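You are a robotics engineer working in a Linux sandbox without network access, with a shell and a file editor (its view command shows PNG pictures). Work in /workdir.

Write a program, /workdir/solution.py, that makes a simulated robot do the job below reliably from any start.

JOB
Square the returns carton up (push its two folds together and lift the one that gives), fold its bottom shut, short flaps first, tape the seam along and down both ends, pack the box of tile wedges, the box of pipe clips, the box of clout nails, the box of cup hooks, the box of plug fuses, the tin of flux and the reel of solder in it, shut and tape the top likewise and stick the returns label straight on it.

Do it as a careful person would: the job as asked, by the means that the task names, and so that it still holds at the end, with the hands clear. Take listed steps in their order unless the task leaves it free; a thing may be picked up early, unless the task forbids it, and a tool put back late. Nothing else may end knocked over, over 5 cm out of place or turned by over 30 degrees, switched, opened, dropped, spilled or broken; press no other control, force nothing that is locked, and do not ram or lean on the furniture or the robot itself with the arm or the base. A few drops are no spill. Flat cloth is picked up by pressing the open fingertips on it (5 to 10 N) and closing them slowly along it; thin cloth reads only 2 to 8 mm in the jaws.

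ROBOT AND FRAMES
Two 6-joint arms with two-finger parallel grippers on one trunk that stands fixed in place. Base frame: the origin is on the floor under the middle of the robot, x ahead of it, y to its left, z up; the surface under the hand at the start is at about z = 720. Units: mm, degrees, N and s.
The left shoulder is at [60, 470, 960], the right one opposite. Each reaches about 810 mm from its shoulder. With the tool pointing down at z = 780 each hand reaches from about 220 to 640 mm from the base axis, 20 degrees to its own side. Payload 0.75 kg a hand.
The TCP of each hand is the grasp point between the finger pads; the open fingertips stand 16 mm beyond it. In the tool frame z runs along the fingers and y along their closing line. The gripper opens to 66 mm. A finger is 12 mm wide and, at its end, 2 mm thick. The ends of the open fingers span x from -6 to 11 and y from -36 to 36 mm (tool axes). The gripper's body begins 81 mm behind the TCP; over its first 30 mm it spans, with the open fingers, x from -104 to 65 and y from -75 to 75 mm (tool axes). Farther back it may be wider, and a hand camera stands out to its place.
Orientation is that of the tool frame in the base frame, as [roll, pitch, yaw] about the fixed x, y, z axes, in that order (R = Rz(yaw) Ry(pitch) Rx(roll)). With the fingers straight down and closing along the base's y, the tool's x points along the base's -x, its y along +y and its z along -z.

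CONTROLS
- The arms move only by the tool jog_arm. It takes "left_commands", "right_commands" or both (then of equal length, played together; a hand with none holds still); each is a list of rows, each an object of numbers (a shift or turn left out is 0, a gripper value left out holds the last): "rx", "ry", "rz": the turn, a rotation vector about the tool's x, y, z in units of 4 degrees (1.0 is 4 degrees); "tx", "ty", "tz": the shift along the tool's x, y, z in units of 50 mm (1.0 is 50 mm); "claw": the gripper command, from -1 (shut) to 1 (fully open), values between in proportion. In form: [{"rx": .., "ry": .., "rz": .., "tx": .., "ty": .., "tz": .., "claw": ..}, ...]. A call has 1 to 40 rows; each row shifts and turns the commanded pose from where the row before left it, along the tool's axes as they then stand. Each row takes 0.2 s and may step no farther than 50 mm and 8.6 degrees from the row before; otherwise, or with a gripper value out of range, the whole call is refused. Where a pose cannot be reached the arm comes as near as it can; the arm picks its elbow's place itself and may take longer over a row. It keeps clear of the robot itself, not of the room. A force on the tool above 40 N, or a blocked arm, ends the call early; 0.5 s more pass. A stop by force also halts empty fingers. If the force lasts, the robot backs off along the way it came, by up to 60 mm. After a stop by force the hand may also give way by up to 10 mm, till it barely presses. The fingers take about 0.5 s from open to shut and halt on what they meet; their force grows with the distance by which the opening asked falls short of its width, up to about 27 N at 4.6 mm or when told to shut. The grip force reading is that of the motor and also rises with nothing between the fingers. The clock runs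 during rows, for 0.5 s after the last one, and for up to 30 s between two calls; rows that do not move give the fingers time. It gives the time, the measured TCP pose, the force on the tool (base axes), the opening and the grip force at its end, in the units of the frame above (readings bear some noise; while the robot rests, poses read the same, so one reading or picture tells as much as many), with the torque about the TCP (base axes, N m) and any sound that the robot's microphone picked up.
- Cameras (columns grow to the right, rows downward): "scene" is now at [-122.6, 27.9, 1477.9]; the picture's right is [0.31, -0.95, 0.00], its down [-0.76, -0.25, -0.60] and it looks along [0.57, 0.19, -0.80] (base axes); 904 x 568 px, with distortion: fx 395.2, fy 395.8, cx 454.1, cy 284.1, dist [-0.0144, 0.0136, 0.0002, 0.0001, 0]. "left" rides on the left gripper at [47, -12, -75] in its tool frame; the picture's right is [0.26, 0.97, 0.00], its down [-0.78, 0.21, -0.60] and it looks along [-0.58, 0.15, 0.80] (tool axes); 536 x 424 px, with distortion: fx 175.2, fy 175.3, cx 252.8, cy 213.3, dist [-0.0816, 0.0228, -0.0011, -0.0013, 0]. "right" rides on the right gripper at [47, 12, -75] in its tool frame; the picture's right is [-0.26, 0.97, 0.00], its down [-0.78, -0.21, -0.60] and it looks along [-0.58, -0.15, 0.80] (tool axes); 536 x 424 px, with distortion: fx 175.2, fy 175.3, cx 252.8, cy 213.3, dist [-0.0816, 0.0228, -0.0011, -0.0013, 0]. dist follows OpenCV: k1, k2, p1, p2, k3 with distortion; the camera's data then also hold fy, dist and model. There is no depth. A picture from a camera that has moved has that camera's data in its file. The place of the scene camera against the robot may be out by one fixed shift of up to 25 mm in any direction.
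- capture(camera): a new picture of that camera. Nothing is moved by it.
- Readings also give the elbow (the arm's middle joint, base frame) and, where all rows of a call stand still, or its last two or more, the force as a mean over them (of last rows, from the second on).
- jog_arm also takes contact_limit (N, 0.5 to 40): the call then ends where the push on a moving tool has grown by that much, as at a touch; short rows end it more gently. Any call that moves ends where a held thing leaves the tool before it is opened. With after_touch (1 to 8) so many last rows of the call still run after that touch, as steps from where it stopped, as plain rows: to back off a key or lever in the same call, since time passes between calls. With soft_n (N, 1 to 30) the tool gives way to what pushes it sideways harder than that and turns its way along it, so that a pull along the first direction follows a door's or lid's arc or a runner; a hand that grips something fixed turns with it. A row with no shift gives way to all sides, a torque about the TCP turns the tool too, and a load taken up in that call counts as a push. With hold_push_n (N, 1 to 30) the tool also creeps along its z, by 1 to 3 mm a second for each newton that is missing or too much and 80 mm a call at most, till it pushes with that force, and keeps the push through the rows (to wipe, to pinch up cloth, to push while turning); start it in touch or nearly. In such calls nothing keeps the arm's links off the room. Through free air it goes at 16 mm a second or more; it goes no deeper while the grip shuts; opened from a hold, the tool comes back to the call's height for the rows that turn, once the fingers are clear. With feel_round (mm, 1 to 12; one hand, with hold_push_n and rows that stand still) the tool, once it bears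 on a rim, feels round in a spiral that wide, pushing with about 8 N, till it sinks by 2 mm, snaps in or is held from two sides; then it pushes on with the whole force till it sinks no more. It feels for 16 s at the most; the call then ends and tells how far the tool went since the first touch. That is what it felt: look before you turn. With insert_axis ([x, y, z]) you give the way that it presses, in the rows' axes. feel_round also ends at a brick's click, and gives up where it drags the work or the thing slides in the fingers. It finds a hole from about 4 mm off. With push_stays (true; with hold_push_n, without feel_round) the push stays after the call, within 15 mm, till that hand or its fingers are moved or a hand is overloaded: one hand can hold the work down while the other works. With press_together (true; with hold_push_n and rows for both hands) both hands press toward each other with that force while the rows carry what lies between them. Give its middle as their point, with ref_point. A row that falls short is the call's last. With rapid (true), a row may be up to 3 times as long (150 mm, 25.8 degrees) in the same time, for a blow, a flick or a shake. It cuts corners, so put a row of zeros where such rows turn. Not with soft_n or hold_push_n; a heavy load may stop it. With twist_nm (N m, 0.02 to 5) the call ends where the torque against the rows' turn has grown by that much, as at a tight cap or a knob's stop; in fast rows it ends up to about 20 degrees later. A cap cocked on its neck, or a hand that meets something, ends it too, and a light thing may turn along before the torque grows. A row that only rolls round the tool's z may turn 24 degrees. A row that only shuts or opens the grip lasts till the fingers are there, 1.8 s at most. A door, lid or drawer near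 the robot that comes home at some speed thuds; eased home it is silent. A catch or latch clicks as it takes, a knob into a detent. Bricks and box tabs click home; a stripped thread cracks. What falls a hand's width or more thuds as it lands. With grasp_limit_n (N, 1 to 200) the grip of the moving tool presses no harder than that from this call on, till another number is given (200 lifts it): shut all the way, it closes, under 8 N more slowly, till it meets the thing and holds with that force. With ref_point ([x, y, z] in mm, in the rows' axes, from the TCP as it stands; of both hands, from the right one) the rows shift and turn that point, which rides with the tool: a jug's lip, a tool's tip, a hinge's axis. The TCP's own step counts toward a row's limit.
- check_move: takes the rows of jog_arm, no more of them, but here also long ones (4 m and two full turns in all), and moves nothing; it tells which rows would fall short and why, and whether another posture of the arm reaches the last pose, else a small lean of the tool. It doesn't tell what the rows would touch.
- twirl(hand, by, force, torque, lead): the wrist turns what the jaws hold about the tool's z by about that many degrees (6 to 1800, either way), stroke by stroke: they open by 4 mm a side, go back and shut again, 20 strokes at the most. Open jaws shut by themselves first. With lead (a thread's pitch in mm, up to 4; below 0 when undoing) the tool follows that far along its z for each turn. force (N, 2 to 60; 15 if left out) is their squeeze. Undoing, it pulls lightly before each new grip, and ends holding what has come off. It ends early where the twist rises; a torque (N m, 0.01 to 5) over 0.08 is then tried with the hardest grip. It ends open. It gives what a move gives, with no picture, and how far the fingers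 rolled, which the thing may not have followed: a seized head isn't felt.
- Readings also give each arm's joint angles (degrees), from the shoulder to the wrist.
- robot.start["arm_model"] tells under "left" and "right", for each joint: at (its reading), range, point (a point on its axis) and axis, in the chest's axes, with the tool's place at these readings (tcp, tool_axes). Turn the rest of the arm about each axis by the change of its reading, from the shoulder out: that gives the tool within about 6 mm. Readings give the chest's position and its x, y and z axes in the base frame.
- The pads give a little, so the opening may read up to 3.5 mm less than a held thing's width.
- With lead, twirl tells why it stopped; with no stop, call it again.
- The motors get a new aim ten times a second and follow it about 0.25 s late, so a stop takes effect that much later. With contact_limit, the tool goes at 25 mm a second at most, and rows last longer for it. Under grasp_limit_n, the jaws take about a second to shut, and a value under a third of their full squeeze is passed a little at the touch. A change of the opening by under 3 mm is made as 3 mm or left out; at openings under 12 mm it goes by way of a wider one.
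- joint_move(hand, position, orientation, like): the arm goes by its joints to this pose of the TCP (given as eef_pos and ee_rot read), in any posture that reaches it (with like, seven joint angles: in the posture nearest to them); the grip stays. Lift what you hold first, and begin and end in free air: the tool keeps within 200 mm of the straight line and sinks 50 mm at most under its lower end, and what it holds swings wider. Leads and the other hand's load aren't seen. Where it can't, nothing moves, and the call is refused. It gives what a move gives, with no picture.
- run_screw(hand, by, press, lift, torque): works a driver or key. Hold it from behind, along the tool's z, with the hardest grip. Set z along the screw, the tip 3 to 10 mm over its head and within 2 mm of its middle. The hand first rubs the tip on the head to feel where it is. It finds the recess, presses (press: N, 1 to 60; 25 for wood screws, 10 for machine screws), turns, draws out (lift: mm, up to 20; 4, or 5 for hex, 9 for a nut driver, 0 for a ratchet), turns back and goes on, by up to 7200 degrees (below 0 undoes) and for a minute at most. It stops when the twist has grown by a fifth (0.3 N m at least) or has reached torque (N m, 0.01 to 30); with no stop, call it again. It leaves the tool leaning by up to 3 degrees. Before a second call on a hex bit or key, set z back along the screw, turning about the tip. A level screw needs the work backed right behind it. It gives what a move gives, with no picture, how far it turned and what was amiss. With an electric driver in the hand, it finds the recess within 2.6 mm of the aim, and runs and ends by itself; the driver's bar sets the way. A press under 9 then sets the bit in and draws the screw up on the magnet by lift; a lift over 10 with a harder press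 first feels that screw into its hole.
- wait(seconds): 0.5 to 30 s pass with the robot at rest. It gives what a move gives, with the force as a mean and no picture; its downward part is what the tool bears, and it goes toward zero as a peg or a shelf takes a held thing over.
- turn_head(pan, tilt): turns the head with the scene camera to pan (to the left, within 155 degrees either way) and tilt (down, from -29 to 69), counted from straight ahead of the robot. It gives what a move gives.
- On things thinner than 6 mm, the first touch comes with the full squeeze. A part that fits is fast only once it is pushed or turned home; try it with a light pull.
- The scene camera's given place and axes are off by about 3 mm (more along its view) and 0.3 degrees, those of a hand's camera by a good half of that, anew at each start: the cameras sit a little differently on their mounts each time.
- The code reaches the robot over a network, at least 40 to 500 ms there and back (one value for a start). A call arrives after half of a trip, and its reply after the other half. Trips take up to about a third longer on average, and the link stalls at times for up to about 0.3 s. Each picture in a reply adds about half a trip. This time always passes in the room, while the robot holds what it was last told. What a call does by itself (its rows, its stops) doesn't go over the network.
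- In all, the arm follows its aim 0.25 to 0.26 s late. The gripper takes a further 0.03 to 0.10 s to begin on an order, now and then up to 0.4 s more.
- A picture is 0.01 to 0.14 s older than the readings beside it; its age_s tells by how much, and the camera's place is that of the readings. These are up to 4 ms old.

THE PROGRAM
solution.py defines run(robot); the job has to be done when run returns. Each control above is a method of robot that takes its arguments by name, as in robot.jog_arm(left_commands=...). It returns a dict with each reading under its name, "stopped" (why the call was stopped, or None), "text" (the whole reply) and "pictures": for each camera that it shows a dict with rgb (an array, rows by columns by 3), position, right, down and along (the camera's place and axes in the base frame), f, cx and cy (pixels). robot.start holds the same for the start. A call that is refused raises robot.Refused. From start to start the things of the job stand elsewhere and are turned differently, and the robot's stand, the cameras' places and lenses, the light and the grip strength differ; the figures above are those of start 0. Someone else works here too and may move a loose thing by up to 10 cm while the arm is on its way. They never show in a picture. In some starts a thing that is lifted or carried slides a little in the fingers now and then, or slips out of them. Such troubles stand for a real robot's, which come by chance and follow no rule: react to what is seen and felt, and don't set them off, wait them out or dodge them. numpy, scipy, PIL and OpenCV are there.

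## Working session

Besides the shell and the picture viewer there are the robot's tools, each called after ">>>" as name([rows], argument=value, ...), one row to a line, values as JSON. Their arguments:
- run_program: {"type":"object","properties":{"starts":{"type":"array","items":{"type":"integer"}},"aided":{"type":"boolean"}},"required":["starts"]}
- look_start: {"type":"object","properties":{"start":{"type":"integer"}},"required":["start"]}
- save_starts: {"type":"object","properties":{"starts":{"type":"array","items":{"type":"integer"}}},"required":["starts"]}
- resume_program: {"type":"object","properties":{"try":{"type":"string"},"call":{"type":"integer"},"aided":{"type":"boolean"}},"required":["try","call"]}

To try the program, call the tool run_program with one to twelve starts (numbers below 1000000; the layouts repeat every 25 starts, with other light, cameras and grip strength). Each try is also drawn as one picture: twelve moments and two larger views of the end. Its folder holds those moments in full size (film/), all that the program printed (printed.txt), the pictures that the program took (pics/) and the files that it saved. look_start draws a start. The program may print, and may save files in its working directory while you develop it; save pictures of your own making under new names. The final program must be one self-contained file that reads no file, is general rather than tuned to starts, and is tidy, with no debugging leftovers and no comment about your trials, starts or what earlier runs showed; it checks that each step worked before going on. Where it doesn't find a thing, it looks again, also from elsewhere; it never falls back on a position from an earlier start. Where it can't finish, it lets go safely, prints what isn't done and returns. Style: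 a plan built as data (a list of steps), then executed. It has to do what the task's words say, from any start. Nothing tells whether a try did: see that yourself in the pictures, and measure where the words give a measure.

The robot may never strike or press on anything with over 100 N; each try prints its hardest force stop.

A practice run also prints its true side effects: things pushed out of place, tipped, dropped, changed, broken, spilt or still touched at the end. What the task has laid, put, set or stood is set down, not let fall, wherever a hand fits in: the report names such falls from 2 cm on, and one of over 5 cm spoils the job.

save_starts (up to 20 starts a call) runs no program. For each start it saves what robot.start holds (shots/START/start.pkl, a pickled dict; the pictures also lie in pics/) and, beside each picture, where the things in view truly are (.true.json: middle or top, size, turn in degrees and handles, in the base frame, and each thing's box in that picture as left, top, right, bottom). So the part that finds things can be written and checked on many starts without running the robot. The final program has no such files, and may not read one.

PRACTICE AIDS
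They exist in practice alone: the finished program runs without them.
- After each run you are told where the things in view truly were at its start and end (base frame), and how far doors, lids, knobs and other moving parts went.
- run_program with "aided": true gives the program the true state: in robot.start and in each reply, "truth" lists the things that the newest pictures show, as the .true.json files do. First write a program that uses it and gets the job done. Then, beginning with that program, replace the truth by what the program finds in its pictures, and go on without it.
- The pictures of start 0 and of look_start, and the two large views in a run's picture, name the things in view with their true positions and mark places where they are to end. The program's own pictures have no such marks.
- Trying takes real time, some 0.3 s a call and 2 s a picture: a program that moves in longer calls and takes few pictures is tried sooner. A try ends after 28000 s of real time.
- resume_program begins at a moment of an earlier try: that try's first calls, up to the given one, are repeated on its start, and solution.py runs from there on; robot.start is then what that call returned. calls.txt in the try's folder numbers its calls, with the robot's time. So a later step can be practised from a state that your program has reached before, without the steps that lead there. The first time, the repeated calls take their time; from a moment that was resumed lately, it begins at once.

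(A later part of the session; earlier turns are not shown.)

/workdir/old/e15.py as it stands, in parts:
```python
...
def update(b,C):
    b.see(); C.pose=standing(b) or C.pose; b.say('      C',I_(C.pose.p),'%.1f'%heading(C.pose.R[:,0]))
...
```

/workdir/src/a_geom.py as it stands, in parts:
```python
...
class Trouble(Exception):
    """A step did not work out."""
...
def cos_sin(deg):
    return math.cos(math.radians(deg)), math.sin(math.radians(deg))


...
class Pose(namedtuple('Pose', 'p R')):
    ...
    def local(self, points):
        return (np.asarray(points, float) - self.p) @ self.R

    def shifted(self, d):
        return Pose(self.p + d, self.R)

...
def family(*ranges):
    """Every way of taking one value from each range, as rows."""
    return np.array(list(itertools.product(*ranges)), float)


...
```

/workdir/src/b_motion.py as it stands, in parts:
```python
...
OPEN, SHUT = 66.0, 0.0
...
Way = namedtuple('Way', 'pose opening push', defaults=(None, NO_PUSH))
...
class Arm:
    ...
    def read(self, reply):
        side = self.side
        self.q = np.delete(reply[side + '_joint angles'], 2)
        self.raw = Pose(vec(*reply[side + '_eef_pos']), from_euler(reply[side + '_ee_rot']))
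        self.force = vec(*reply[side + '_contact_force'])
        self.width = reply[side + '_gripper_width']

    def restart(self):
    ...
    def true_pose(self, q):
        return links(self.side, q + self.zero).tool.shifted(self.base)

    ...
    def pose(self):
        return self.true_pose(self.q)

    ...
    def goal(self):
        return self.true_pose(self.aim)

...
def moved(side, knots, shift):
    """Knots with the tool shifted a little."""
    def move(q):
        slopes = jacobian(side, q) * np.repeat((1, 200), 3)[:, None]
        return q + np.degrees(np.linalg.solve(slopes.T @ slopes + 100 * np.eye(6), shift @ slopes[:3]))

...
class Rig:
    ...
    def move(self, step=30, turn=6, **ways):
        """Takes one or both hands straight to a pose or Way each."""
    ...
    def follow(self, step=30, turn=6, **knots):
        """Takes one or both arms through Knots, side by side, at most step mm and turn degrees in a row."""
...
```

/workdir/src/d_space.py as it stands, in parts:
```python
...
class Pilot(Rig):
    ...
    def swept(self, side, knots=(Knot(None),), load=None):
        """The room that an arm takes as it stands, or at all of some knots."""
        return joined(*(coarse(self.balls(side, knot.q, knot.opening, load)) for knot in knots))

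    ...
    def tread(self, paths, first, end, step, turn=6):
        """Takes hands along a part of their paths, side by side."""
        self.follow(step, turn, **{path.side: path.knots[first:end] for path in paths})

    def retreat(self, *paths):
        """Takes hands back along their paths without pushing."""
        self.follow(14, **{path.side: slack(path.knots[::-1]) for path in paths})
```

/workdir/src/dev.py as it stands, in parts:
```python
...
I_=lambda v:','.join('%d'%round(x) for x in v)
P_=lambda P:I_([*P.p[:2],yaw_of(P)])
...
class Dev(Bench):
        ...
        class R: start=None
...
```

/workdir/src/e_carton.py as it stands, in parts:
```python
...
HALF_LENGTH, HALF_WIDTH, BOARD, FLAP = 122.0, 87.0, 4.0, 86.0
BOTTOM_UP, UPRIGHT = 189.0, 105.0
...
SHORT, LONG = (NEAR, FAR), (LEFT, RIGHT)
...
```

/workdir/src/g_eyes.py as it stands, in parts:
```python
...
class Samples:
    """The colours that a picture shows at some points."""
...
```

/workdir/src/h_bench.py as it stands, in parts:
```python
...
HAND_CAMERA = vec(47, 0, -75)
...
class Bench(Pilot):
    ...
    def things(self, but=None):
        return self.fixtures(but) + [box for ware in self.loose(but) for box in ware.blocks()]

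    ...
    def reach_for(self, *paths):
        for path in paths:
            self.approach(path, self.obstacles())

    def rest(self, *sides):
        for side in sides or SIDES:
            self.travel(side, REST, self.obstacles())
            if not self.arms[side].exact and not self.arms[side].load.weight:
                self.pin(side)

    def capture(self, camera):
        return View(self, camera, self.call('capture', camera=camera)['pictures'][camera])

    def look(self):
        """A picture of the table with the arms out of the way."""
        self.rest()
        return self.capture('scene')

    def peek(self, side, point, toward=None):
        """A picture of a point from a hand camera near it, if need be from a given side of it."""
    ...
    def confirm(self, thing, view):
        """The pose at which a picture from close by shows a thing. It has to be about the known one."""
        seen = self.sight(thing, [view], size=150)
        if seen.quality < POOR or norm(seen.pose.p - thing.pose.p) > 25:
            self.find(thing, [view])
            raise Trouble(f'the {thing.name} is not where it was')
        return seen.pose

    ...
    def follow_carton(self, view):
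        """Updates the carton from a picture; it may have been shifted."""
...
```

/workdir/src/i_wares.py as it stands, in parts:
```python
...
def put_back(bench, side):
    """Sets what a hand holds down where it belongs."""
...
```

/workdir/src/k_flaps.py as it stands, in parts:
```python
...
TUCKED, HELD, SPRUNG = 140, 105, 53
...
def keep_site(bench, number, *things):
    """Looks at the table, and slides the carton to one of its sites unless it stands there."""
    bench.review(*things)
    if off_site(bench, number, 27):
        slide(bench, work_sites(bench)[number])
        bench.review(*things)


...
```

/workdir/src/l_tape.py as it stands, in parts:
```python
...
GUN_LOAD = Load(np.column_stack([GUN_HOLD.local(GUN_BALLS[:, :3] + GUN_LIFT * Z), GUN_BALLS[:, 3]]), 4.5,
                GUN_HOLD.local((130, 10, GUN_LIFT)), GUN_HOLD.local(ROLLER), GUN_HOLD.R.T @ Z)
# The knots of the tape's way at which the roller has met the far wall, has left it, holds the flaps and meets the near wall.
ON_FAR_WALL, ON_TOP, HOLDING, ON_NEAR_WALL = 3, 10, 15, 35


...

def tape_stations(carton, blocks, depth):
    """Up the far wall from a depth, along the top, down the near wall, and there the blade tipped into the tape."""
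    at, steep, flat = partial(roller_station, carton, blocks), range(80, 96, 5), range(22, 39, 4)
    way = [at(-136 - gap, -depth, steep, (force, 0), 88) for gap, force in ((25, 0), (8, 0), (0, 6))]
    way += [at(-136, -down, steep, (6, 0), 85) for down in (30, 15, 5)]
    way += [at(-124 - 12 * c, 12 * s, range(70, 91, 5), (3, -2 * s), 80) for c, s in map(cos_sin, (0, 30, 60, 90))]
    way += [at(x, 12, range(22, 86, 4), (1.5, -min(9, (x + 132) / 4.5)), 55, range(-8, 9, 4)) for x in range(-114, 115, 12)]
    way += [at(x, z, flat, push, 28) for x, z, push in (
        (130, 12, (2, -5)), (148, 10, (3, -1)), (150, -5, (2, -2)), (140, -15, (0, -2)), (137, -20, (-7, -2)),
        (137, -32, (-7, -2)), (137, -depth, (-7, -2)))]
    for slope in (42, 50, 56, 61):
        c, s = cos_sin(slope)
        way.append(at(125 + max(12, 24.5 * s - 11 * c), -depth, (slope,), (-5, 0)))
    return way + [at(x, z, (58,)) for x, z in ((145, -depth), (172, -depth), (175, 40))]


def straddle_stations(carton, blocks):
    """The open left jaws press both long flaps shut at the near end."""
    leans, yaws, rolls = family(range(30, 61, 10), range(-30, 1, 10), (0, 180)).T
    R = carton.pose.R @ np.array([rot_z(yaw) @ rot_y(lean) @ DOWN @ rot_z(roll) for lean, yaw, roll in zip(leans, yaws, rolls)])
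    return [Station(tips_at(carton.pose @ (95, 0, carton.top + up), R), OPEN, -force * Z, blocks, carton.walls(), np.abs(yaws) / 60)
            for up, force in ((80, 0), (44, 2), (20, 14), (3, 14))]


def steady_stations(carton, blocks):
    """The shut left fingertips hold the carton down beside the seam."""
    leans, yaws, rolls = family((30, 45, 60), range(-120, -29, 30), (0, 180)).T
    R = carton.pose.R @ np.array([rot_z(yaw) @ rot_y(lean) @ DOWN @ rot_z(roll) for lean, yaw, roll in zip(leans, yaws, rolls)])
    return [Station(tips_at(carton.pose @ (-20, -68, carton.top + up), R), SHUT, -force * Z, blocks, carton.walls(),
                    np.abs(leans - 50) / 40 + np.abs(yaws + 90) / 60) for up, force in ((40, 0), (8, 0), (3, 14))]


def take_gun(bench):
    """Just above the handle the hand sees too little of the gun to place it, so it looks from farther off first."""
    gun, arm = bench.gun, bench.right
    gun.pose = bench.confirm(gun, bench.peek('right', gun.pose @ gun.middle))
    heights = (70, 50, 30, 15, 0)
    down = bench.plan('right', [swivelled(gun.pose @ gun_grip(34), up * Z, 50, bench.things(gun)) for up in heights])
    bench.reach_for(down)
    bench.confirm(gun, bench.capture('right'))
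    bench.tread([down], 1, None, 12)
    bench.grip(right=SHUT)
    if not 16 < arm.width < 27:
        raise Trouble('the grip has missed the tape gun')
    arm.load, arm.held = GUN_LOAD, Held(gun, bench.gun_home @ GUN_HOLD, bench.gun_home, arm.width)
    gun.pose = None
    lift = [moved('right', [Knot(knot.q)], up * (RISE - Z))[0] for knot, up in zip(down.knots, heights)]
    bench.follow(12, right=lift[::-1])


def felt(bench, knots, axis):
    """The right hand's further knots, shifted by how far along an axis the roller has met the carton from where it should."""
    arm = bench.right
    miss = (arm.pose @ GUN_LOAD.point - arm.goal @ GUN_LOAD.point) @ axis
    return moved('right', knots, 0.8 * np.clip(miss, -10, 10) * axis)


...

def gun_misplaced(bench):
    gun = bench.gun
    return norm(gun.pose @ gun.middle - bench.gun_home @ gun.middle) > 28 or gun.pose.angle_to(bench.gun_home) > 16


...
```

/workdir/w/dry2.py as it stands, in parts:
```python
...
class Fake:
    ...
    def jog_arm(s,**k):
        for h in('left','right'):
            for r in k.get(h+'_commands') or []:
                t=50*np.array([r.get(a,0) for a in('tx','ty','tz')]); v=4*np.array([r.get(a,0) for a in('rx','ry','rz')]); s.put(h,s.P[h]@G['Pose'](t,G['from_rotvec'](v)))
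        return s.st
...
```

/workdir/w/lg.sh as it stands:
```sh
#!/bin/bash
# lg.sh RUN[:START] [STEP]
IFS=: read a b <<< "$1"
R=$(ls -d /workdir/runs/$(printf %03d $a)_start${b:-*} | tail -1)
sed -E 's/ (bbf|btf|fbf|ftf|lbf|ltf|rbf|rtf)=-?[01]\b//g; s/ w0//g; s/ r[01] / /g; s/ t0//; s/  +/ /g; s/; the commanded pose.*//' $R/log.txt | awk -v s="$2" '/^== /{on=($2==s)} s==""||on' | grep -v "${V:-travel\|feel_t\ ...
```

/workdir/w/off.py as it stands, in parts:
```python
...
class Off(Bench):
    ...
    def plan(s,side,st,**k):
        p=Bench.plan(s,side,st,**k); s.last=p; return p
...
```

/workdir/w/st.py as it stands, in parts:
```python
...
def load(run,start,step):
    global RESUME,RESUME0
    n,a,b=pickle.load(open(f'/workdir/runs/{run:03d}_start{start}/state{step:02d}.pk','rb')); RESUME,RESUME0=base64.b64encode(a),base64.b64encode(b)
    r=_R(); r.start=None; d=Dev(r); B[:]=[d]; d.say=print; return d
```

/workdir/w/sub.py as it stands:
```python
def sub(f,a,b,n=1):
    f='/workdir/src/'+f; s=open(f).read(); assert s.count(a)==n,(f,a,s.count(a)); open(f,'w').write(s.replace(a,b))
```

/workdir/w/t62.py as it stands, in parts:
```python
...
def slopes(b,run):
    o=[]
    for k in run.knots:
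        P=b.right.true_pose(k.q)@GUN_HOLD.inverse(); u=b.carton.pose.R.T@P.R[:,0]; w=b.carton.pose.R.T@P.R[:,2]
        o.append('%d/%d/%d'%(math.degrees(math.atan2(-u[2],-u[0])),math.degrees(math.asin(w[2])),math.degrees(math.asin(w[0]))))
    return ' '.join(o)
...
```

```bash
cd /workdir; cp src/l_tape.py old/l_tape_ctx15.py; python3 - <<'Q'
exec(open('/workdir/w/sub.py').read())
sub('b_motion.py',"""        self.width = reply[side + '_gripper_width']
""","""        self.width, self.squeeze = reply[side + '_gripper_width'], reply[side + '_grasp_force']
""")
sub('l_tape.py',"""# The knots of the tape's way at which the roller has met the far wall, has left it, holds the flaps and meets the near wall.
ON_FAR_WALL, ON_TOP, HOLDING, ON_NEAR_WALL = 3, 10, 15, 35
""","""# The knots of the tape's way at which the roller meets the far wall, holds the flaps, leaves the top and meets the near wall.
ON_FAR_WALL, HOLDING, OFF_TOP, ON_NEAR_WALL = 2, 14, 31, 36
""")
s=open('/workdir/src/l_tape.py').read()
a=s.index('def tape_stations'); b=s.index('def straddle_stations')
s=s[:a]+'''def tape_stations(carton, blocks):
    """Up the far wall, along the top, down the near wall, and there the blade tipped into the tape."""
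    at, steep, flat = partial(roller_station, carton, blocks), range(80, 96, 5), range(14, 59, 4)
    start, end = (46, 56) if carton.top == BOTTOM_UP else (43, 48)
    way = [at(-136 - gap, -start, steep, (force, 0), 88) for gap, force in ((25, 0), (8, 0), (0, 6))]
    way += [at(-136, -down, steep, (6, 0), 85) for down in (30, 15, 5)]
    way += [at(-124 - 12 * c, 12 * s, range(70, 91, 5), (3, -2 * s), 80) for c, s in map(cos_sin, (0, 30, 60, 90))]
    way += [at(x, 12, range(22, 86, 4), (1.5, -min(9, (x + 132) / 4.5)), 55, range(-8, 9, 4)) for x in range(-114, 127, 12)]
    way += [at(x, z, flat, push, like) for x, z, push, like in (
        (136, 12, (2, -4), 50), (148, 10, (3, -1), 40), (150, 3, (2, -1), 30), (150, -5, (2, -2), 16), (140, -12, (0, -2), 16),
        (137, -16, (-7, -2), 16), (137, -32, (-7, -2), 16), (137, -end, (-7, -2), 16), (137, -end, (-7, -2), 26),
        (137, -end, (-7, -2), 34))]
    for slope in (42, 50, 56, 61):
        c, s = cos_sin(slope)
        way.append(at(125 + max(12, 24.5 * s - 11 * c), -end, (slope,), (-5, 0)))
    return way + [at(x, z, (58,)) for x, z in ((145, -end), (178, -end), (180, 40))]


'''+s[b:]
s=s.replace('"""The open left jaws press both long flaps shut at the near end."""','"""The open left jaws press both long flaps shut, far enough from the near end to keep the carton from tipping."""').replace('carton.pose @ (95, 0, carton.top + up)','carton.pose @ (62, 0, carton.top + up)')
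s=s.replace("gun.pose = bench.confirm(gun, bench.peek('right', gun.pose @ gun.middle))","gun.pose = bench.confirm(gun, bench.peek('right', gun.pose @ gun.middle, Z / 2))")
a=s.index('def felt'); b=s.index('def gun_misplaced')
s=s[:a]+'''def roller_miss(bench, axis):
    """How far along an axis the roller is beyond where it should be."""
    return (bench.right.pose @ GUN_LOAD.point - bench.right.goal @ GUN_LOAD.point) @ axis


def bear(bench, knots, axis):
    """Goes on along an axis till the roller bears there as hard as the first knot asks. Returns the knots shifted by that."""
    for _ in range(3):
        miss = roller_miss(bench, axis)
        if abs(miss) < 3:
            break
        knots = moved('right', knots, 0.8 * np.clip(miss, -8, 10) * axis)
        bench.follow(5, 3, right=knots[:1])
        if miss < 0:
            break
    return knots


def start_tape(bench, run):
    """Lays the tape up the far wall and on to the top. Returns the rest of the way.

    The gun gives in the jaws, the more the weaker their grip, so the hand goes on till the tape is heard to take."""
    seam = bench.carton.pose.R[:, 0]
    inward, shift = seam + 0.17 * Z, 0
    bench.heard = ''
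    bench.tread([run], 1, ON_FAR_WALL + 1, 5, 3)
    while 'rip' not in bench.heard and shift < 110 - 2.5 * bench.right.squeeze:
        shift += 6
        bench.follow(5, 3, right=moved('right', [run.knots[ON_FAR_WALL]], shift * inward))
    shifts = [(shift + more) * inward for more in (5, 9, 12, 12)]
    shifts += [share * shifts[-1] for share in (1, 0.9, 0.7, 0.5)]
    shifts += [(shift + 12) * (ahead * seam - down * Z) for ahead, down in ((0.2, 0), (0.12, 0.08), (0.05, 0.14), (0, 0.16))]
    knots = [moved('right', [knot], by)[0] for knot, by in zip(run.knots[ON_FAR_WALL:], shifts)]
    top = moved('right', run.knots[HOLDING:OFF_TOP], shifts[-1])
    bench.follow(5, 3, right=knots + top[:1])
    if 'rip' not in bench.heard or roller_miss(bench, seam) < -12:
        raise Trouble('the tape has not come on to the top')
    return bear(bench, top, -Z) + run.knots[OFF_TOP:]


def end_tape(bench, knots):
    """Lays the tape along the top and down the near wall, and cuts it."""
    seam, wall = bench.carton.pose.R[:, 0], ON_NEAR_WALL - HOLDING
    bench.follow(6, 3, right=knots[1:wall + 1])
    knots = bear(bench, knots[wall:], -seam)
    bench.follow(5, 3, right=knots[1:2])
    bench.follow(5, 3, right=bear(bench, knots[1:], -seam)[1:])


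def tape(bench):
    carton = bench.carton
    keep_site(bench, 0 if carton.top == BOTTOM_UP else 2, bench.gun)
    blocks = bench.things(bench.gun)
    run = bench.plan('right', tape_stations(carton, blocks), turn=11, beside=[None], load=GUN_LOAD)
    first, second = (bench.swept('right', knots, GUN_LOAD) for knots in (run.knots[:HOLDING + 1], run.knots[HOLDING:]))
    press = bench.plan('left', straddle_stations(carton, blocks), beside=[None, None, None, first])
    steady = bench.plan('left', steady_stations(carton, blocks), beside=[second])
    folds = dict(carton.folds)
    bench.reach_for(press)
    bench.tread([press], 1, None, 8)
    carton.folds.update(dict.fromkeys(LONG, 90))
    try:
        take_gun(bench)
        bench.reach_for(run)
        knots = start_tape(bench, run)
    except Trouble:
        carton.folds = folds
        raise
    for way in (bench.left.goal, bench.left.goal.shifted(40 * Z),
                Way(bench.left.goal.shifted(carton.pose.R @ (55, -70, 50)), SHUT)):
        bench.move(left=way)
    bench.reach_for(steady)
    bench.tread([steady], 1, None, 8)
    end_tape(bench, knots)
    bench.retreat(steady)
    bench.rest('left')
    put_back(bench, 'right')


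def tape_cover(view, carton, points):
    """The share of some points on the seam's line at which the picture is more orange than to both sides of them."""
    def tint(offsets):
        samples = Samples(view, carton.pose @ (points[:, None] + np.array(offsets)[:, None] * Y + carton.top * Z))
        return np.median(samples.red - samples.blue, 1)

    return np.mean(tint(range(-12, 13, 4)) > np.maximum(tint(range(-66, -37, 4)), tint(range(38, 67, 4))) + 0.1)


def check_tape(bench):
    carton, view = bench.carton, bench.look()
    bench.follow_carton(view)
    if tape_cover(view, carton, family(range(-114, 115, 4), (0,), (0,))) < 0.95:
        carton.folds.update(dict.fromkeys(LONG, SPRUNG))
        raise Trouble('the tape does not cover the seam')
    near, far = (family((x,), (0,), range(-54, -7, 3)) for x in (HALF_LENGTH + 2, -HALF_LENGTH - 2))
    tape_cover(view, carton, near)
    tape_cover(bench.peek('right', carton.pose @ (-HALF_LENGTH, 0, carton.top - 30), -carton.pose.R[:, 0]), carton, far)


'''+s[b:]
open('/workdir/src/l_tape.py','w').write(s)
Q
grep -n "class Samples" -A22 src/g_eyes.py; grep -n "def __matmul__" -A10 src/a_geom.py; grep -n "def family" -A4 src/a_geom.py
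cat > w/t63.py <<'Q'
exec(open('/workdir/w/t62.py').read().split('for s,step')[0])
for s,step in ((146,6),(140,6),(146,17),(140,17)):
    b=load(97,s,step); c=b.carton; blocks=b.things(b.gun); print(s,step,P_(c.pose))
    run=b.plan('right',tape_stations(c,blocks),turn=11,beside=[None],load=GUN_LOAD); print(slopes(b,run).split()[28:])
    print([I_(c.pose.local(b.right.true_pose(run.knots[i].q)@GUN_LOAD.point)-c.top*Z) for i in (ON_FAR_WALL,HOLDING,OFF_TOP,ON_NEAR_WALL)])
    b.reach_for=lambda p:print('peek',p.cost,p.room,I_(b.right.true_pose(p.knots[0].q)@HAND_CAMERA)); b.capture=lambda s:None
    c.folds.update(dict.fromkeys(LONG+SHORT,90))
    for f in (lambda:b.peek('right', c.pose @ (-HALF_LENGTH, 0, c.top - 30), -c.pose.R[:, 0]),lambda:b.peek('right',b.gun.pose@b.gun.middle,Z/2)):
        try: f()
        except OutOfReach as e: print(e)
Q
python3 w/t63.py
```

```text
32:class Samples:
33-    """The colours that a picture shows at some points."""
34-
35-    def __init__(self, view, points):
36-        pixels = view.project(points)
37-        self.seen = sample(view.free, pixels, cv2.INTER_NEAREST).astype(np.float32)
38-        if view.screen:
39-            self.seen[screens(view.screen, view.pose.p, points)] = 0
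40-        red, green, blue = np.moveaxis(np.log((sample(view.rgb, pixels) + np.float32(4)) / np.float32(view.white + 4)), -1, 0)
41-        self.red, self.blue, self.light = red - green, blue - green, (red + green + blue) / 3
42-
43-    def unshaded(self, size):
44-        """A grid of samples with their brightness taken against the bare table, in squares of so many of them."""
45-        plain = (self.seen > 0) & (np.hypot(self.red, self.blue) < 0.25)
46-        if size < len(plain):
47-            coarse = np.where(plain, self.light, -1)[::4, ::4]
48-            table = cv2.resize(ndimage.percentile_filter(coarse, 85, size // 4), plain.shape[::-1])
49-        else:
50-            table = np.percentile(self.light[plain], 70) if plain.mean() > 0.05 else 0
51-        self.light -= np.clip(table, -1, 0.3)
52-        return self
53-
54-    def likeness(self, name):
101:    def __matmul__(self, other):
102-        if isinstance(other, Pose):
103-            return Pose(self.p + (self.R @ other.p[..., None])[..., 0], self.R @ other.R)
104-        return self.p + (self.R @ np.asarray(other, float)[..., None])[..., 0]
105-
106-    def inverse(self):
107-        return Pose(-self.R.T @ self.p, self.R.T)
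108-
109-    def local(self, points):
110-        return (np.asarray(points, float) - self.p) @ self.R
111-
145:def family(*ranges):
146-    """Every way of taking one value from each range, as rows."""
147-    return np.array(list(itertools.product(*ranges)), float)
148-
149-
146 6 381,-74,163
['53/0/0', '53/0/0', '53/0/0', '45/0/0', '38/0/0', '29/0/0', '22/0/0', '18/0/0', '17/0/0', '18/0/0', '17/0/0', '26/0/0', '34/0/0', '42/0/0', '50/0/0', '56/0/0', '61/0/0', '57/0/0', '57/0/0', '58/0/0']
['-136,0,-46', '-66,0,12', '136,0,12', '137,0,-16']
peek 5.547213711770659 72.69058990478516 592,-272,1011
peek 2.9972911066227197 100.0 487,-398,983
140 6 367,-73,165
['54/0/0', '54/0/0', '53/0/0', '45/0/0', '37/0/0', '29/0/0', '21/0/0', '18/0/0', '17/0/0', '17/0/0', '21/0/0', '26/0/0', '34/0/0', '41/0/0', '49/0/0', '55/0/0', '61/0/0', '57/0/0', '58/0/0', '58/0/0']
['-136,0,-46', '-66,0,12', '136,0,12', '137,0,-16']
peek 5.393140054982459 69.97599792480469 579,-268,1011
peek 3.341670667124725 100.0 497,-541,983
146 17 417,-73,157
['54/0/0', '53/0/0', '54/0/0', '45/0/0', '38/0/0', '29/0/0', '22/0/0', '21/0/0', '22/0/0', '25/0/0', '29/0/0', '29/0/0', '34/0/0', '42/0/0', '50/0/0', '56/0/0', '61/0/0', '57/0/0', '58/0/0', '57/0/0']
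['-136,0,-43', '-66,0,12', '136,0,12', '137,0,-16']
peek 5.809421029178852 81.97600555419922 595,-236,983
peek 2.9972911066227197 100.0 487,-398,983
140 17 411,-57,153
['54/0/0', '54/0/0', '54/0/0', '45/0/0', '38/0/0', '29/0/0', '22/0/0', '22/0/0', '22/0/0', '26/0/0', '29/0/0', '29/0/0', '34/0/0', '42/0/0', '49/0/0', '56/0/0', '61/0/0', '58/0/0', '57/0/0', '58/0/0']
['-136,0,-43', '-66,0,12', '136,0,12', '137,0,-16']
peek 5.610108209110044 85.85421752929688 585,-227,983
peek 3.341670667124725 100.0 497,-541,983
```

```bash
cd /workdir; w/lg.sh 98:149 1 | head -48 | cut -c1-140
```

```text
== 1 clear the working room n=58 t=136 cpu=40
 [59s] C 370,-33,722 y-103 bw=178
 carton 368,-33,-12 -> 368,-33,-12 0 q0.94
 hand sees box of tile wedges q0.54 570,2,155 -> 570,3,154 err -1,2,-1
62 convey L 561,8,750 e 0,0,2 F -5,5,3 w66
64 convey L 560,8,838 e -1,0,-1 F 0,0,-3 w48
66 convey L 427,317,750 e -1,1,2 F -2,2,1 w48
68 convey L 426,317,838 e -3,0,-1 F 1,-1,-3 w58
 [70s] bw=178
 carton 368,-33,-12 -> 368,-33,-12 0 q0.94
 hand sees box of pipe clips q0.44 231,216,81 -> 232,217,81 err -3,3,0
74 convey L 236,215,755 e 0,-2,2 F 1,0,1 w64
76 convey L 235,217,845 e -1,0,1 F 0,0,-4 w50
78 convey L 352,279,755 e 4,2,5 F 1,2,7 w48
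80 convey L 348,278,839 e 0,1,-1 F 0,0,-4 w56
 [82s] C 370,-33,722 y-103 bw=178
 carton 368,-33,-12 -> 368,-32,-12 0 q0.94
85 drag R 350,130,811 e -4,1,-1 F 1,5,-5
 [87s] C 370,-33,722 y-103 bw=178
 carton 368,-32,-12 -> 368,-33,-12 0 q0.94
 find box of clout nails 1 426,157,50 q0.69 err -3,2,-1
 find box of clout nails 2 426,157,51 q0.69 err -3,2,0
93 drag R 349,130,812 e -3,0,-1 F 2,7,-3
 [95s] C 370,-33,722 y-103 bw=178
 carton 368,-33,-12 -> 368,-33,-12 0 q0.94
 find box of clout nails 1 361,139,50 q0.60 err -3,2,-1
 find box of clout nails 2 361,138,50 q0.65 err -3,1,-1
 hand sees box of clout nails q0.62 361,138,50 -> 361,139,51 err -3,2,0
102 convey R 355,133,746 e -1,0,0 F -2,-6,2 w61
 TROUBLE stopped in row 9 (right hand): the arm was blocked
104 convey R 348,119,750 e 0,0,0 F 0,-2,-2 w45
!! clear the working room: stopped in row 9 (right hand): the arm was blocked
 TROUBLE stopped in row 6 (right hand): the arm was blocked
 TROUBLE stopped in row 7 (right hand): the arm was blocked
 TROUBLE stopped in row 7 (right hand): the arm was blocked
 TROUBLE stopped in row 5 (right hand): the arm was blocked
!! clear the working room: stopped in row 5 (right hand): the arm was blocked
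 TROUBLE stopped in row 29 (right hand): the arm was blocked
 TROUBLE stopped in row 5 (right hand): the force on the tool passed its limit at 40 N (the readings are from after the stop)
 TROUBLE stopped in row 7 (right hand): the arm was blocked
 TROUBLE stopped in row 5 (right hand): the force on the tool passed its limit at 40 N (the readings are from after the stop)
!! clear the working room: stopped in row 5 (right hand): the force on the tool passed its limit at 40 N (the readings are from after the st
 TROUBLE stopped in row 13 (right hand): the arm was blocked
136 put_back R 358,135,755 e 2,2,10 F 0,1,-2 w45
137 put_back R 358,134,753 e 2,1,7 F -3,-6,3 w45
139 put_back R 354,130,838 e 2,3,14 r2 F 4,8,-3 w66
 [142s] C 374,-98,722 y-106 bw=178
 carton 368,-33,-12 -> 371,-99,-15 0 q0.95
```

```bash
cd /workdir; sed -n '/^def parking_places/,/^def with_room/p' src/i_wares.py; sed -n '/^def table_stations/,/^def slot_stations/p' src/i_wares.py
```

```text
def parking_places(bench, ware, side, room):
    """Poses on the known table that are clear of some room and of other things, the handiest first."""
    spots = family(*(np.arange(a + 28, b - 27, 18) for a, b in zip(bench.low, bench.high)), (TABLE + 18,))
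    out = np.linalg.norm(spots[:, :2] - SHOULDER[side][:2], axis=1)
    spots, out = spots[out < 700], out[out < 700]
    poses, outline = [], family((-1, 0, 1), (-1, 1), (0,)) * (ware.size / 2 - 10) + (ware.size[2] - 28) * Z
    for turn in (0,) if ware.round else (0, 30, -30, 60, -60, 90):
        R = np.array([rot_z(heading(spot - SHOULDER[side]) + turn) for spot in spots])
        balls = Balls(spots[:, None] + outline @ R.swapaxes(1, 2), np.full(len(outline), 10.0))
        gap = gap_to_blocks(balls, [*bench.obstacles(ware), block(WORLD, (0, -900, 0), (200, 900, 900))])
        inside = (distance.cdist(balls.centres.reshape(-1, 3), room.centres) < room.radii + 18).any(1)
        free = (gap > 24) & ~inside.reshape(len(spots), -1).any(1)
        worth = np.abs(out - 420) / 3 - np.minimum(gap, 40) + abs(turn) / 3 - spots[:, 1] * SIGN[side] / 8
        poses += [(w, Pose(spot - 18 * Z, axes)) for w, spot, axes in zip(worth[free], spots[free], R[free])]
    return [pose for _, pose in sorted(poses, key=lambda pair: pair[0])]


def park(bench, ware, packing, room):
    """Moves a ware out of some room, to a place from which it can be packed. Tells whether there was a way."""
    blocks, found = bench.obstacles(ware), []
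    for side in SIDES:
        take = Choices(bench, side, table_stations(ware, ware.pose, blocks))
        if take.best.min() == math.inf:
            continue
        places = parking_places(bench, ware, side, room)
        for pose in places[:20] + places[20::max(1, len(places) // 40)]:
            grasp = take.to(Choices(bench, side, table_stations(ware, pose, blocks)))
            cost = grasp.cost < math.inf and grasp.cost + packing.best(pose)[0].cost
            if cost and cost < math.inf:
                found.append((cost + 0.05 * len(found), grasp, pose))
            if len(found) >= 6:
                break
        if found:
            _, grasp, pose = min(found, key=lambda row: row[0])
            convey(bench, ware, grasp, pose)
            bench.review()
            return True
    return False


def awkwardness(side, point):
    """How far a spot of the table lies beyond a hand's easy reach, or too close to the robot's slab."""
    return max(norm((point - SHOULDER[side])[:2]) - 540, 0) + 2 * max(270 - point[0], 0)


def drag(bench, ware, room):
    """Draws a ware to where it is easier to grip, with the fingertips pressed on it. Tells whether it could."""
    plans, radius, fixed = [], norm(ware.size[:2]) / 2 - 5, bench.fixtures() + [bench.carton.hull()]
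    tightest = min(gap_to_blocks(Balls(ware.pose @ [(0, 0, 18)], vec(radius)), fixed), 0)
    for side, bearing, length in itertools.product(SIDES, range(0, 360, 15), range(30, 151, 20)):
        shift = length * rot_z(bearing)[:, 0]
        end = ware.pose.shifted(shift)
        before, after = (awkwardness(side, pose.p) for pose in (ware.pose, end))
        lane = Balls(ware.pose @ (0, 0, 18) + np.linspace(0.2, 1, 9)[:, None] * shift, np.full(9, radius))
        on_top = np.all(end.p[:2] > bench.low + 25) and end.p[1] < bench.high[1] - 25
        if after + 25 < before < 220 and on_top and gap_to_blocks(lane, fixed) > tightest:
            blockers = [w for w in bench.loose(ware) if lies_in(lane, w)]
            cost = max(after, 40) + length / 5 + 150 * len(blockers) + 40 * lies_in(room, ware, end)
            plans.append((cost, side, shift, lane, blockers))
    for _, side, shift, lane, blockers in sorted(plans, key=lambda row: row[0])[:12]:
        ways = family(range(-30, 31, 15), range(10, 51, 5), (0, 90, 180, 270))
        R = np.array([rot_z(heading(SHOULDER[side] - ware.pose.p) + yaw) @ rot_y(lean) @ PLUMB @ rot_z(roll)
                      for yaw, lean, roll in ways])
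        spot, press = ware.pose @ (0, 0, ware.size[2]), 2.5 * unit(shift) - 6 * Z
        way = [(50 * Z, NO_PUSH), (15 * Z, NO_PUSH), (3 * Z, -6 * Z), *((3 * Z + f * shift, press) for f in (0.3, 0.65, 1)),
               (15 * Z + shift, NO_PUSH), (50 * Z + shift, NO_PUSH)]
        blocks, cost = bench.obstacles(ware), ways[:, 1] / 60 + ways[:, 2] % 180 / 300
        try:
            path = bench.plan(side, [Station(tips_at(spot + d, R), SHUT, push, blocks, (), cost) for d, push in way])
        except OutOfReach:
            continue
        if blockers:
            return clear(bench, joined(room, lane), blockers)
        bench.rest(other(side))
        bench.reach_for(path)
        bench.follow(7, **{side: path.knots[1:]})
        ware.pose, ware.near = None, ware.pose.p + shift / 2
        bench.review()
        return True
    return False


def clear(bench, room, wares):
    """Moves some wares to places outside some room. Tells whether it moved any."""
    upright = isinstance(bench.carton, Carton) and bench.carton.top == UPRIGHT
    site = bench.carton if upright else Carton(work_sites(bench)[1], UPRIGHT)
    room = joined(room, bench.reserved)
    for means in (lambda w: park(bench, w, Packing(bench, w, site), room), lambda w: drag(bench, w, room)):
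        if any(means(ware) for ware in wares):
            return True
    return False


def make_room(bench, room, also=()):
    """Clears some room of wares, and moves some others too if it can."""
    places = {ware: ware.pose.p for ware in also}
    for _ in range(16):
        wares = [ware for ware in bench.loose()
                 if lies_in(room, ware) or ware in places and norm(ware.pose.p - places[ware]) < 10]
        if not wares:
            return
        if not clear(bench, room, wares):
            break
    if any(lies_in(room, ware) for ware in wares):
        raise Trouble('a ware cannot be moved out of the way')


def with_room(bench, planner):
def table_stations(ware, pose, blocks):
    """The way down to a ware on the table, for each lean of the hand and each way of turning it."""
    ways = family(LEANS, range(0, 360, 15), (0,)) if ware.round else family(LEANS, (0, 180), range(-16, 17, 8))
    R = np.array([pose.R @ rot_z(yaw) @ rot_x(tilt) @ rot_y(lean) @ PLUMB for lean, yaw, tilt in ways])
    grip, cost = pose @ (0, 0, ware.grip) + np.abs(ways[:, 2:]) / 4 * Z, np.abs(ways) @ (0.01, 0, 0.1)
    return [Station(tips_on(ware, grip + up * Z, R), ware.opening, NO_PUSH, blocks, (), cost) for up in (90, 45, 20, 0)]


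def slot_stations(ware, carton, slot):
```

```bash
cd /workdir; V=zzz W=190 w/lg.sh 98:149 1 | sed -n '/^100/,/^112/p' | cut -c1-190; sed -n 100,108p runs/098_start149/calls.txt | tr '\n' ';'; ls runs/098_start149/film | tr '\n' ' '; sed -n '/^def convey/,/^def pack/p' src/i_wares.py; python3 - <<'Q'
import pickle
x=pickle.load(open('/workdir/runs/098_start149/c101_right.pkl','rb')); print(x['read']['right_joint angles'],x['read']['right_eef_pos'],x['read']['right_ee_rot'])
Q
```

```text
100 grip R 353,132,834 e -3,0,-2 F -2,-6,1 w61
 [101r]
 hand sees box of clout nails q0.62 361,138,50 -> 361,139,51 err -3,2,0
102 convey R 355,133,746 e -1,0,0 F -2,-6,2 w61
103 grip R 355,134,746 e -1,1,0 F -1,-3,3 w45
 TROUBLE stopped in row 9 (right hand): the arm was blocked
104 convey R 348,119,750 e 0,0,0 F 0,-2,-2 w45
!! clear the working room: stopped in row 9 (right hand): the arm was blocked
105 travel L 306,469,1051 e -1,0,1 F -1,0,-3 w66
 TROUBLE stopped in row 6 (right hand): the arm was blocked
107 back_out R 349,119,753 e 0,0,0 F -1,0,-2 w45
108 travel L 307,470,1051 e 0,1,1 F 0,0,-1 w66
 TROUBLE stopped in row 7 (right hand): the arm was blocked
110 back_out R 349,120,761 e 0,0,0 F 0,1,-3 w45
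111 travel L 307,469,1051 e 0,0,1 F 0,0,-1 w66
 TROUBLE stopped in row 7 (right hand): the arm was blocked
113 back_out R 349,115,757 e 0,0,0 F -1,-5,-1 w45
114 travel L 307,469,1051 e 0,0,1 F 2,0,1 w66
 TROUBLE stopped in row 5 (right hand): the arm was blocked
116 travel R 394,61,756 e 0,0,0 F -3,-4,-1 w45
!! clear the working room: stopped in row 5 (right hand): the arm was blocked
117 travel L 307,469,1051 e 0,0,1 F 0,0,-1 w66
 TROUBLE stopped in row 29 (right hand): the arm was blocked
119 back_out R 352,125,748 e 0,0,0 F 2,4,2 w45
120 travel L 307,469,1050 e 0,0,0 F 2,1,-1 w66
 TROUBLE stopped in row 5 (right hand): the force on the tool passed its limit at 40 N (the readings are from after the stop)
122 back_out R 351,121,747 e 0,0,0 F -1,-4,-1 w45
123 travel L 307,469,1050 e 0,0,0 F 0,1,-2 w66
 TROUBLE stopped in row 7 (right hand): the arm was blocked
125 back_out R 348,118,750 e 0,0,0 F 0,1,-2 w45
126 travel L 306,469,1050 e -1,0,0 F 0,0,-2 w66
 TROUBLE stopped in row 5 (right hand): the force on the tool passed its limit at 40 N (the readings are from after the stop)
128 travel R 376,72,747 e 0,0,0 F -4,-6,-1 w45
!! clear the working room: stopped in row 5 (right hand): the force on the tool passed its limit at 40 N (the readings are from after the stop)
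129 travel L 307,469,1050 e 0,0,0 F 1,-1,-2 w66
 TROUBLE stopped in row 13 (right hand): the arm was blocked
131 back_out R 350,128,793 e 0,0,0 F 0,2,-3 w45
132 travel L 307,469,1050 e 0,0,0 F 0,0,-2 w66
134 back_out R 355,126,799 e -1,-6,-37 r3 F 8,18,-14 w45
135 travel R 388,134,839 e 4,1,14 r2 F -5,-9,-2 w45
136 put_back R 358,135,755 e 2,2,10 F 0,1,-2 w45
137 put_back R 358,134,753 e 2,1,7 F -3,-6,3 w45
138 grip R 359,134,752 e 3,1,6 F -3,-5,2 w66
139 put_back R 354,130,838 e 2,3,14 r2 F 4,8,-3 w66
140 travel R 306,-469,1055 e -1,-3,1 r2 F 3,0,2 w66
 [142s] C 374,-98,722 y-106 bw=178
 carton 368,-33,-12 -> 371,-99,-15 0 q0.95
 carton 368,-33,-12 -> 371,-98,-16 0 q0.95
 carton 368,-33,-12 -> 370,-99,-16 1 q0.95
 carton 368,-33,-12 -> 371,-98,-15 0 q0.95
 carton 368,-33,-12 -> 368,-100,-16 -3 q0.95
!! clear the working room: there is no room to open the carton
 [143s] C 374,-98,722 y-106 bw=178
 carton 371,-99,-15 -> 371,-98,-16 1 q0.94
!! clear the working room: there is no room to open the carton
 [144s] C 374,-98,722 y-106 bw=178
 carton 371,-98,-16 -> 371,-98,-16 1 q0.95
!! clear the working room: there is no room to open the carton
 [145s] C 374,-98,722 y-106 bw=178
 carton 371,-98,-16 -> 371,-98,-16 1 q0.95
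!! clear the working room: there is no room to open the carton
 [146s] C 374,-98,722 y-106 bw=178
 carton 371,-98,-16 -> 372,-98,-16 1 q0.95
!! clear the working room: there is no room to open the carton
 [147s] C 374,-98,722 y-106 bw=178
 carton 372,-98,-16 -> 371,-98,-16 0 q0.95
!! clear the working room: there is no room to open the carton
 [148s] C 374,-98,722 y-106 bw=178
 carton 371,-98,-16 -> 371,-98,-16 1 q0.95
!! clear the working room: there is no room to open the carton
!! FAILED at 1
100 286.7 s jog_arm;101 286.9 s capture;102 289.7 s jog_arm;103 291.2 s jog_arm;104 293.6 s jog_arm;105 294.5 s jog_arm;106 295.3 s joint_move;107 297.2 s jog_arm;108 298.1 s jog_arm;00_0s.png 01_28s.png 02_54s.png 03_83s.png 04_109s.png 05_151s.png 06_195s.png 07_228s.png 08_272s.png 09_341s.png 10_357s.png 11_363s.png def convey(bench, ware, grasp, place):
    """Picks a ware up and sets it down in a Slot or at a pose on the table."""
    side, arm, before = grasp.side, bench.arms[grasp.side], ware.pose
    release = len(grasp.give) - isinstance(place, Slot)
    bench.rest(other(side))
    bench.reach_for(bench.plan(side, grasp.take))
    ware.pose = bench.confirm(ware, bench.capture(side))
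    if ware.round:
        ware.pose = Pose(ware.pose.p, before.R)
    change = ware.pose @ before.inverse()
    down = bench.plan(side, [s._replace(poses=change @ s.poses, avoid=()) for s in grasp.take], stay=True).knots
    bench.follow(12, **{side: down})
    bench.grip(**{side: SHUT})
    if not -9 < arm.width - ware.size[1] < 4:
        ware.lose()
        raise Trouble(f'the grip has missed the {ware.name}')
    outline = ware.pose @ (family((-1, 0, 1), (-1, 1), (0, 2)) * (ware.size / 2 - 10) + 10 * Z)
    arm.load = Load(np.column_stack([arm.goal.local(outline), np.full(len(outline), 12)]), 1.5, TIP * Z, TIP * Z, None)
    arm.held, ware.pose = Held(ware, arm.goal, ware.pose, arm.width), None
    bench.follow(12, **{side: slack(down[-2::-1])})
    knots = slack(bench.plan(side, grasp.give, load=NO_LOAD).knots)
    bench.travel(side, knots[0].q, bench.obstacles())
    bench.follow(10, **{side: knots[1:release]})
    miss = arm.pose.p - arm.goal.p
    if arm.width < ware.size[1] - 9 or norm(miss) > 16:
        raise Trouble(f'the {ware.name} has not got to its place')
    ware.slot, ware.pose = (place, arm.held.home) if isinstance(place, Slot) else (None, place)
    arm.load, arm.held = NO_LOAD, None
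    bench.grip(**{side: ware.size[1] + 8})
    bench.follow(14, **{side: knots[release:] + knots[2::-1]})


def pack(bench, number):
[67.4, 57.3, 0.0, 45.9, -14.2, 47.6, 22.7] [353.2, 139.2, 833.4] [-177.3, 31.6, -127.7]
```

```bash
cd /workdir; cp solution.py /tmp/keep.py; cat > solution.py <<'Q'
import cv2,numpy as np
def run(robot):
    r=robot.start
    def show(r): print(r['right_eef_pos'],r['right_ee_rot'],r['right_joint angles'],r['right_contact_force'],r['right_gripper_width'],r['right_elbow'],r.get('stopped'))
    show(r)
    for c in ('scene','right'):
        r=robot.capture(camera=c); cv2.imwrite(c+'.png',r['pictures'][c]['rgb'][...,::-1])
    print([t for t in r.get('truth') or [] if 'nails' in t['name']])
    for i in range(3):
        show(robot.jog_arm(right_commands=[dict(tz=-0.2,tx=-0.12)]*2))
Q
```

```text
(no output)
```

>>> resume_program(try="098_start149", call=104)

```text
start 149: the program ran to its end; ended at 298 s after 5 calls; force stops 0; side effects: returns nails is still touched; picture: runs/100_start149/film.png
truly, at the start (base frame, mm): returns carton middle [370.0, -33.0, 722.0], turned -103.0 degrees; box of tile wedges middle [571.0, 1.0, 738.0], turned 155.0 degrees; returns carton inside top [327.0, -23.0, 808.0], turned -103.0 degrees; box of pipe clips middle [235.0, 214.0, 737.0], turned -99.0 degrees; box of clout nails middle [431.0, 156.0, 736.0], turned 48.0 degrees; box of cup hooks middle [240.0, 308.0, 734.0], turned -21.0 degrees; box of plug fuses middle [569.0, 111.0, 731.0], turned -104.0 degrees; tin of flux middle [587.0, 187.0, 737.0], turned 177.0 degrees; reel of solder middle [549.0, 264.0, 734.0], turned 111.0 degrees; returns label middle [548.0, -317.0, 795.0], turned -58.0 degrees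; returns carton left wall middle [378.0, 1.0, 729.0], turned to 2.0 degrees (shut 90.0, open 0.0); returns carton front bottom flap middle [279.0, -13.0, 722.0], turned to 0.0 degrees (shut 90.0, open 0.0); returns carton left bottom flap middle [290.0, 21.0, 729.0], turned to 0.0 degrees (shut 90.0, open 0.0); returns carton back wall middle [334.0, -199.0, 732.0], turned to 178.0 degrees (shut 90.0, open 0.0); returns carton front top flap middle [462.0, -53.0, 722.0], turned to 0.0 degrees (shut 90.0, open 0.0); returns carton left top flap middle [466.0, -18.0, 729.0], turned to 0.0 degrees (shut 90.0, open 0.0)
truly, at the end (base frame, mm): returns carton middle [365.0, -48.0, 722.0], turned -100.0 degrees; box of tile wedges middle [439.0, 312.0, 738.0], turned 158.0 degrees; returns carton inside top [321.0, -41.0, 808.0], turned -100.0 degrees; box of pipe clips middle [356.0, 278.0, 737.0], turned -34.0 degrees; box of clout nails middle [352.0, 121.0, 782.0], turned 51.0 degrees; box of cup hooks middle [240.0, 308.0, 734.0], turned -21.0 degrees; box of plug fuses middle [569.0, 111.0, 731.0], turned -104.0 degrees; tin of flux middle [587.0, 187.0, 737.0], turned 177.0 degrees; reel of solder middle [549.0, 264.0, 734.0], turned 111.0 degrees; returns label middle [548.0, -317.0, 795.0], turned -58.0 degrees; returns carton left wall middle [371.0, -14.0, 729.0], turned to 2.0 degrees (shut 90.0, open 0.0); returns carton left bottom flap middle [283.0, 2.0, 729.0], turned to 0.0 degrees (shut 90.0, open 0.0); returns carton front bottom flap middle [273.0, -32.0, 722.0], turned to 0.0 degrees (shut 90.0, open 0.0); returns carton left top flap middle [460.0, -30.0, 729.0], turned to 0.0 degrees (shut 90.0, open 0.0); returns carton front top flap middle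 [457.0, -65.0, 722.0], turned to 0.0 degrees (shut 90.0, open 0.0); returns carton back wall middle [335.0, -216.0, 732.0], turned to 178.0 degrees (shut 90.0, open 0.0)
truly, parts that move: returns carton left wall turns from 90 (shut) to 0 (open) degrees: 2 at the start, 2 to 2 on the way, 2 at the end; returns carton front bottom flap turns from 90 (shut) to 0 (open) degrees: 0 at the start, 0 to 0 on the way, 0 at the end; returns carton left bottom flap turns from 90 (shut) to 0 (open) degrees: 0 at the start, 0 to 0 on the way, 0 at the end; returns carton back wall turns from 90 (shut) to 0 (open) degrees: 178 at the start, 178 to 178 on the way, 178 at the end; returns carton front top flap turns from 90 (shut) to 0 (open) degrees: 0 at the start, 0 to 0 on the way, 0 at the end; returns carton left top flap turns from 90 (shut) to 0 (open) degrees: 0 at the start, 0 to 0 on the way, 0 at the end; returns carton back top flap turns from 90 (shut) to 0 (open) degrees: 0 at the start, 0 to 0 on the way, 0 at the end; returns carton back bottom flap turns from 90 (shut) to 0 (open) degrees: 0 at the start, 0 to 0 on the way, 0 at the end
[346.9, 125.0, 748.1] [-176.4, 26.2, -126.6] [67.1, 64.8, 0.0, 45.9, -13.4, 45.3, 21.9] [-1.0, -0.9, -1.6] 44.6 [175.0, -195.9, 1034.1] stopped in row 9 (right hand): the arm was blocked; the commanded pose is now the measured one
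[]
[345.0, 121.5, 748.8] [-176.0, 24.7, -126.6] [67.2, 64.8, 0.0, 45.4, -13.2, 47.3, 21.7] [1.2, 1.5, -4.2] 44.6 [175.0, -195.9, 1034.1] None
[344.2, 122.2, 767.4] [-175.8, 24.1, -126.4] [67.3, 63.4, 0.0, 44.5, -12.6, 50.3, 20.7] [0.1, 0.6, -6.6] 44.6 [174.0, -197.9, 1040.8] None
[345.4, 125.0, 790.7] [-175.8, 24.1, -126.4] [67.3, 62.2, 0.0, 42.3, -12.1, 53.6, 19.9] [0.6, 0.6, -6.0] 44.6 [173.0, -200.1, 1047.0] None
```

```bash
cd /workdir; python3 -c "
import cv2,numpy as np
d='runs/100_start149/'; a=cv2.imread(d+'scene.png')[150:500,250:750]; b=cv2.imread(d+'right.png')
a=cv2.resize(a,None,fx=1.45,fy=1.45,interpolation=cv2.INTER_CUBIC); H=a.shape[0]; b=cv2.copyMakeBorder(b,0,H-b.shape[0],0,0,0)
cv2.imwrite('w/m.jpg',np.hstack([a,b]))"
```

```text
(no output)
```

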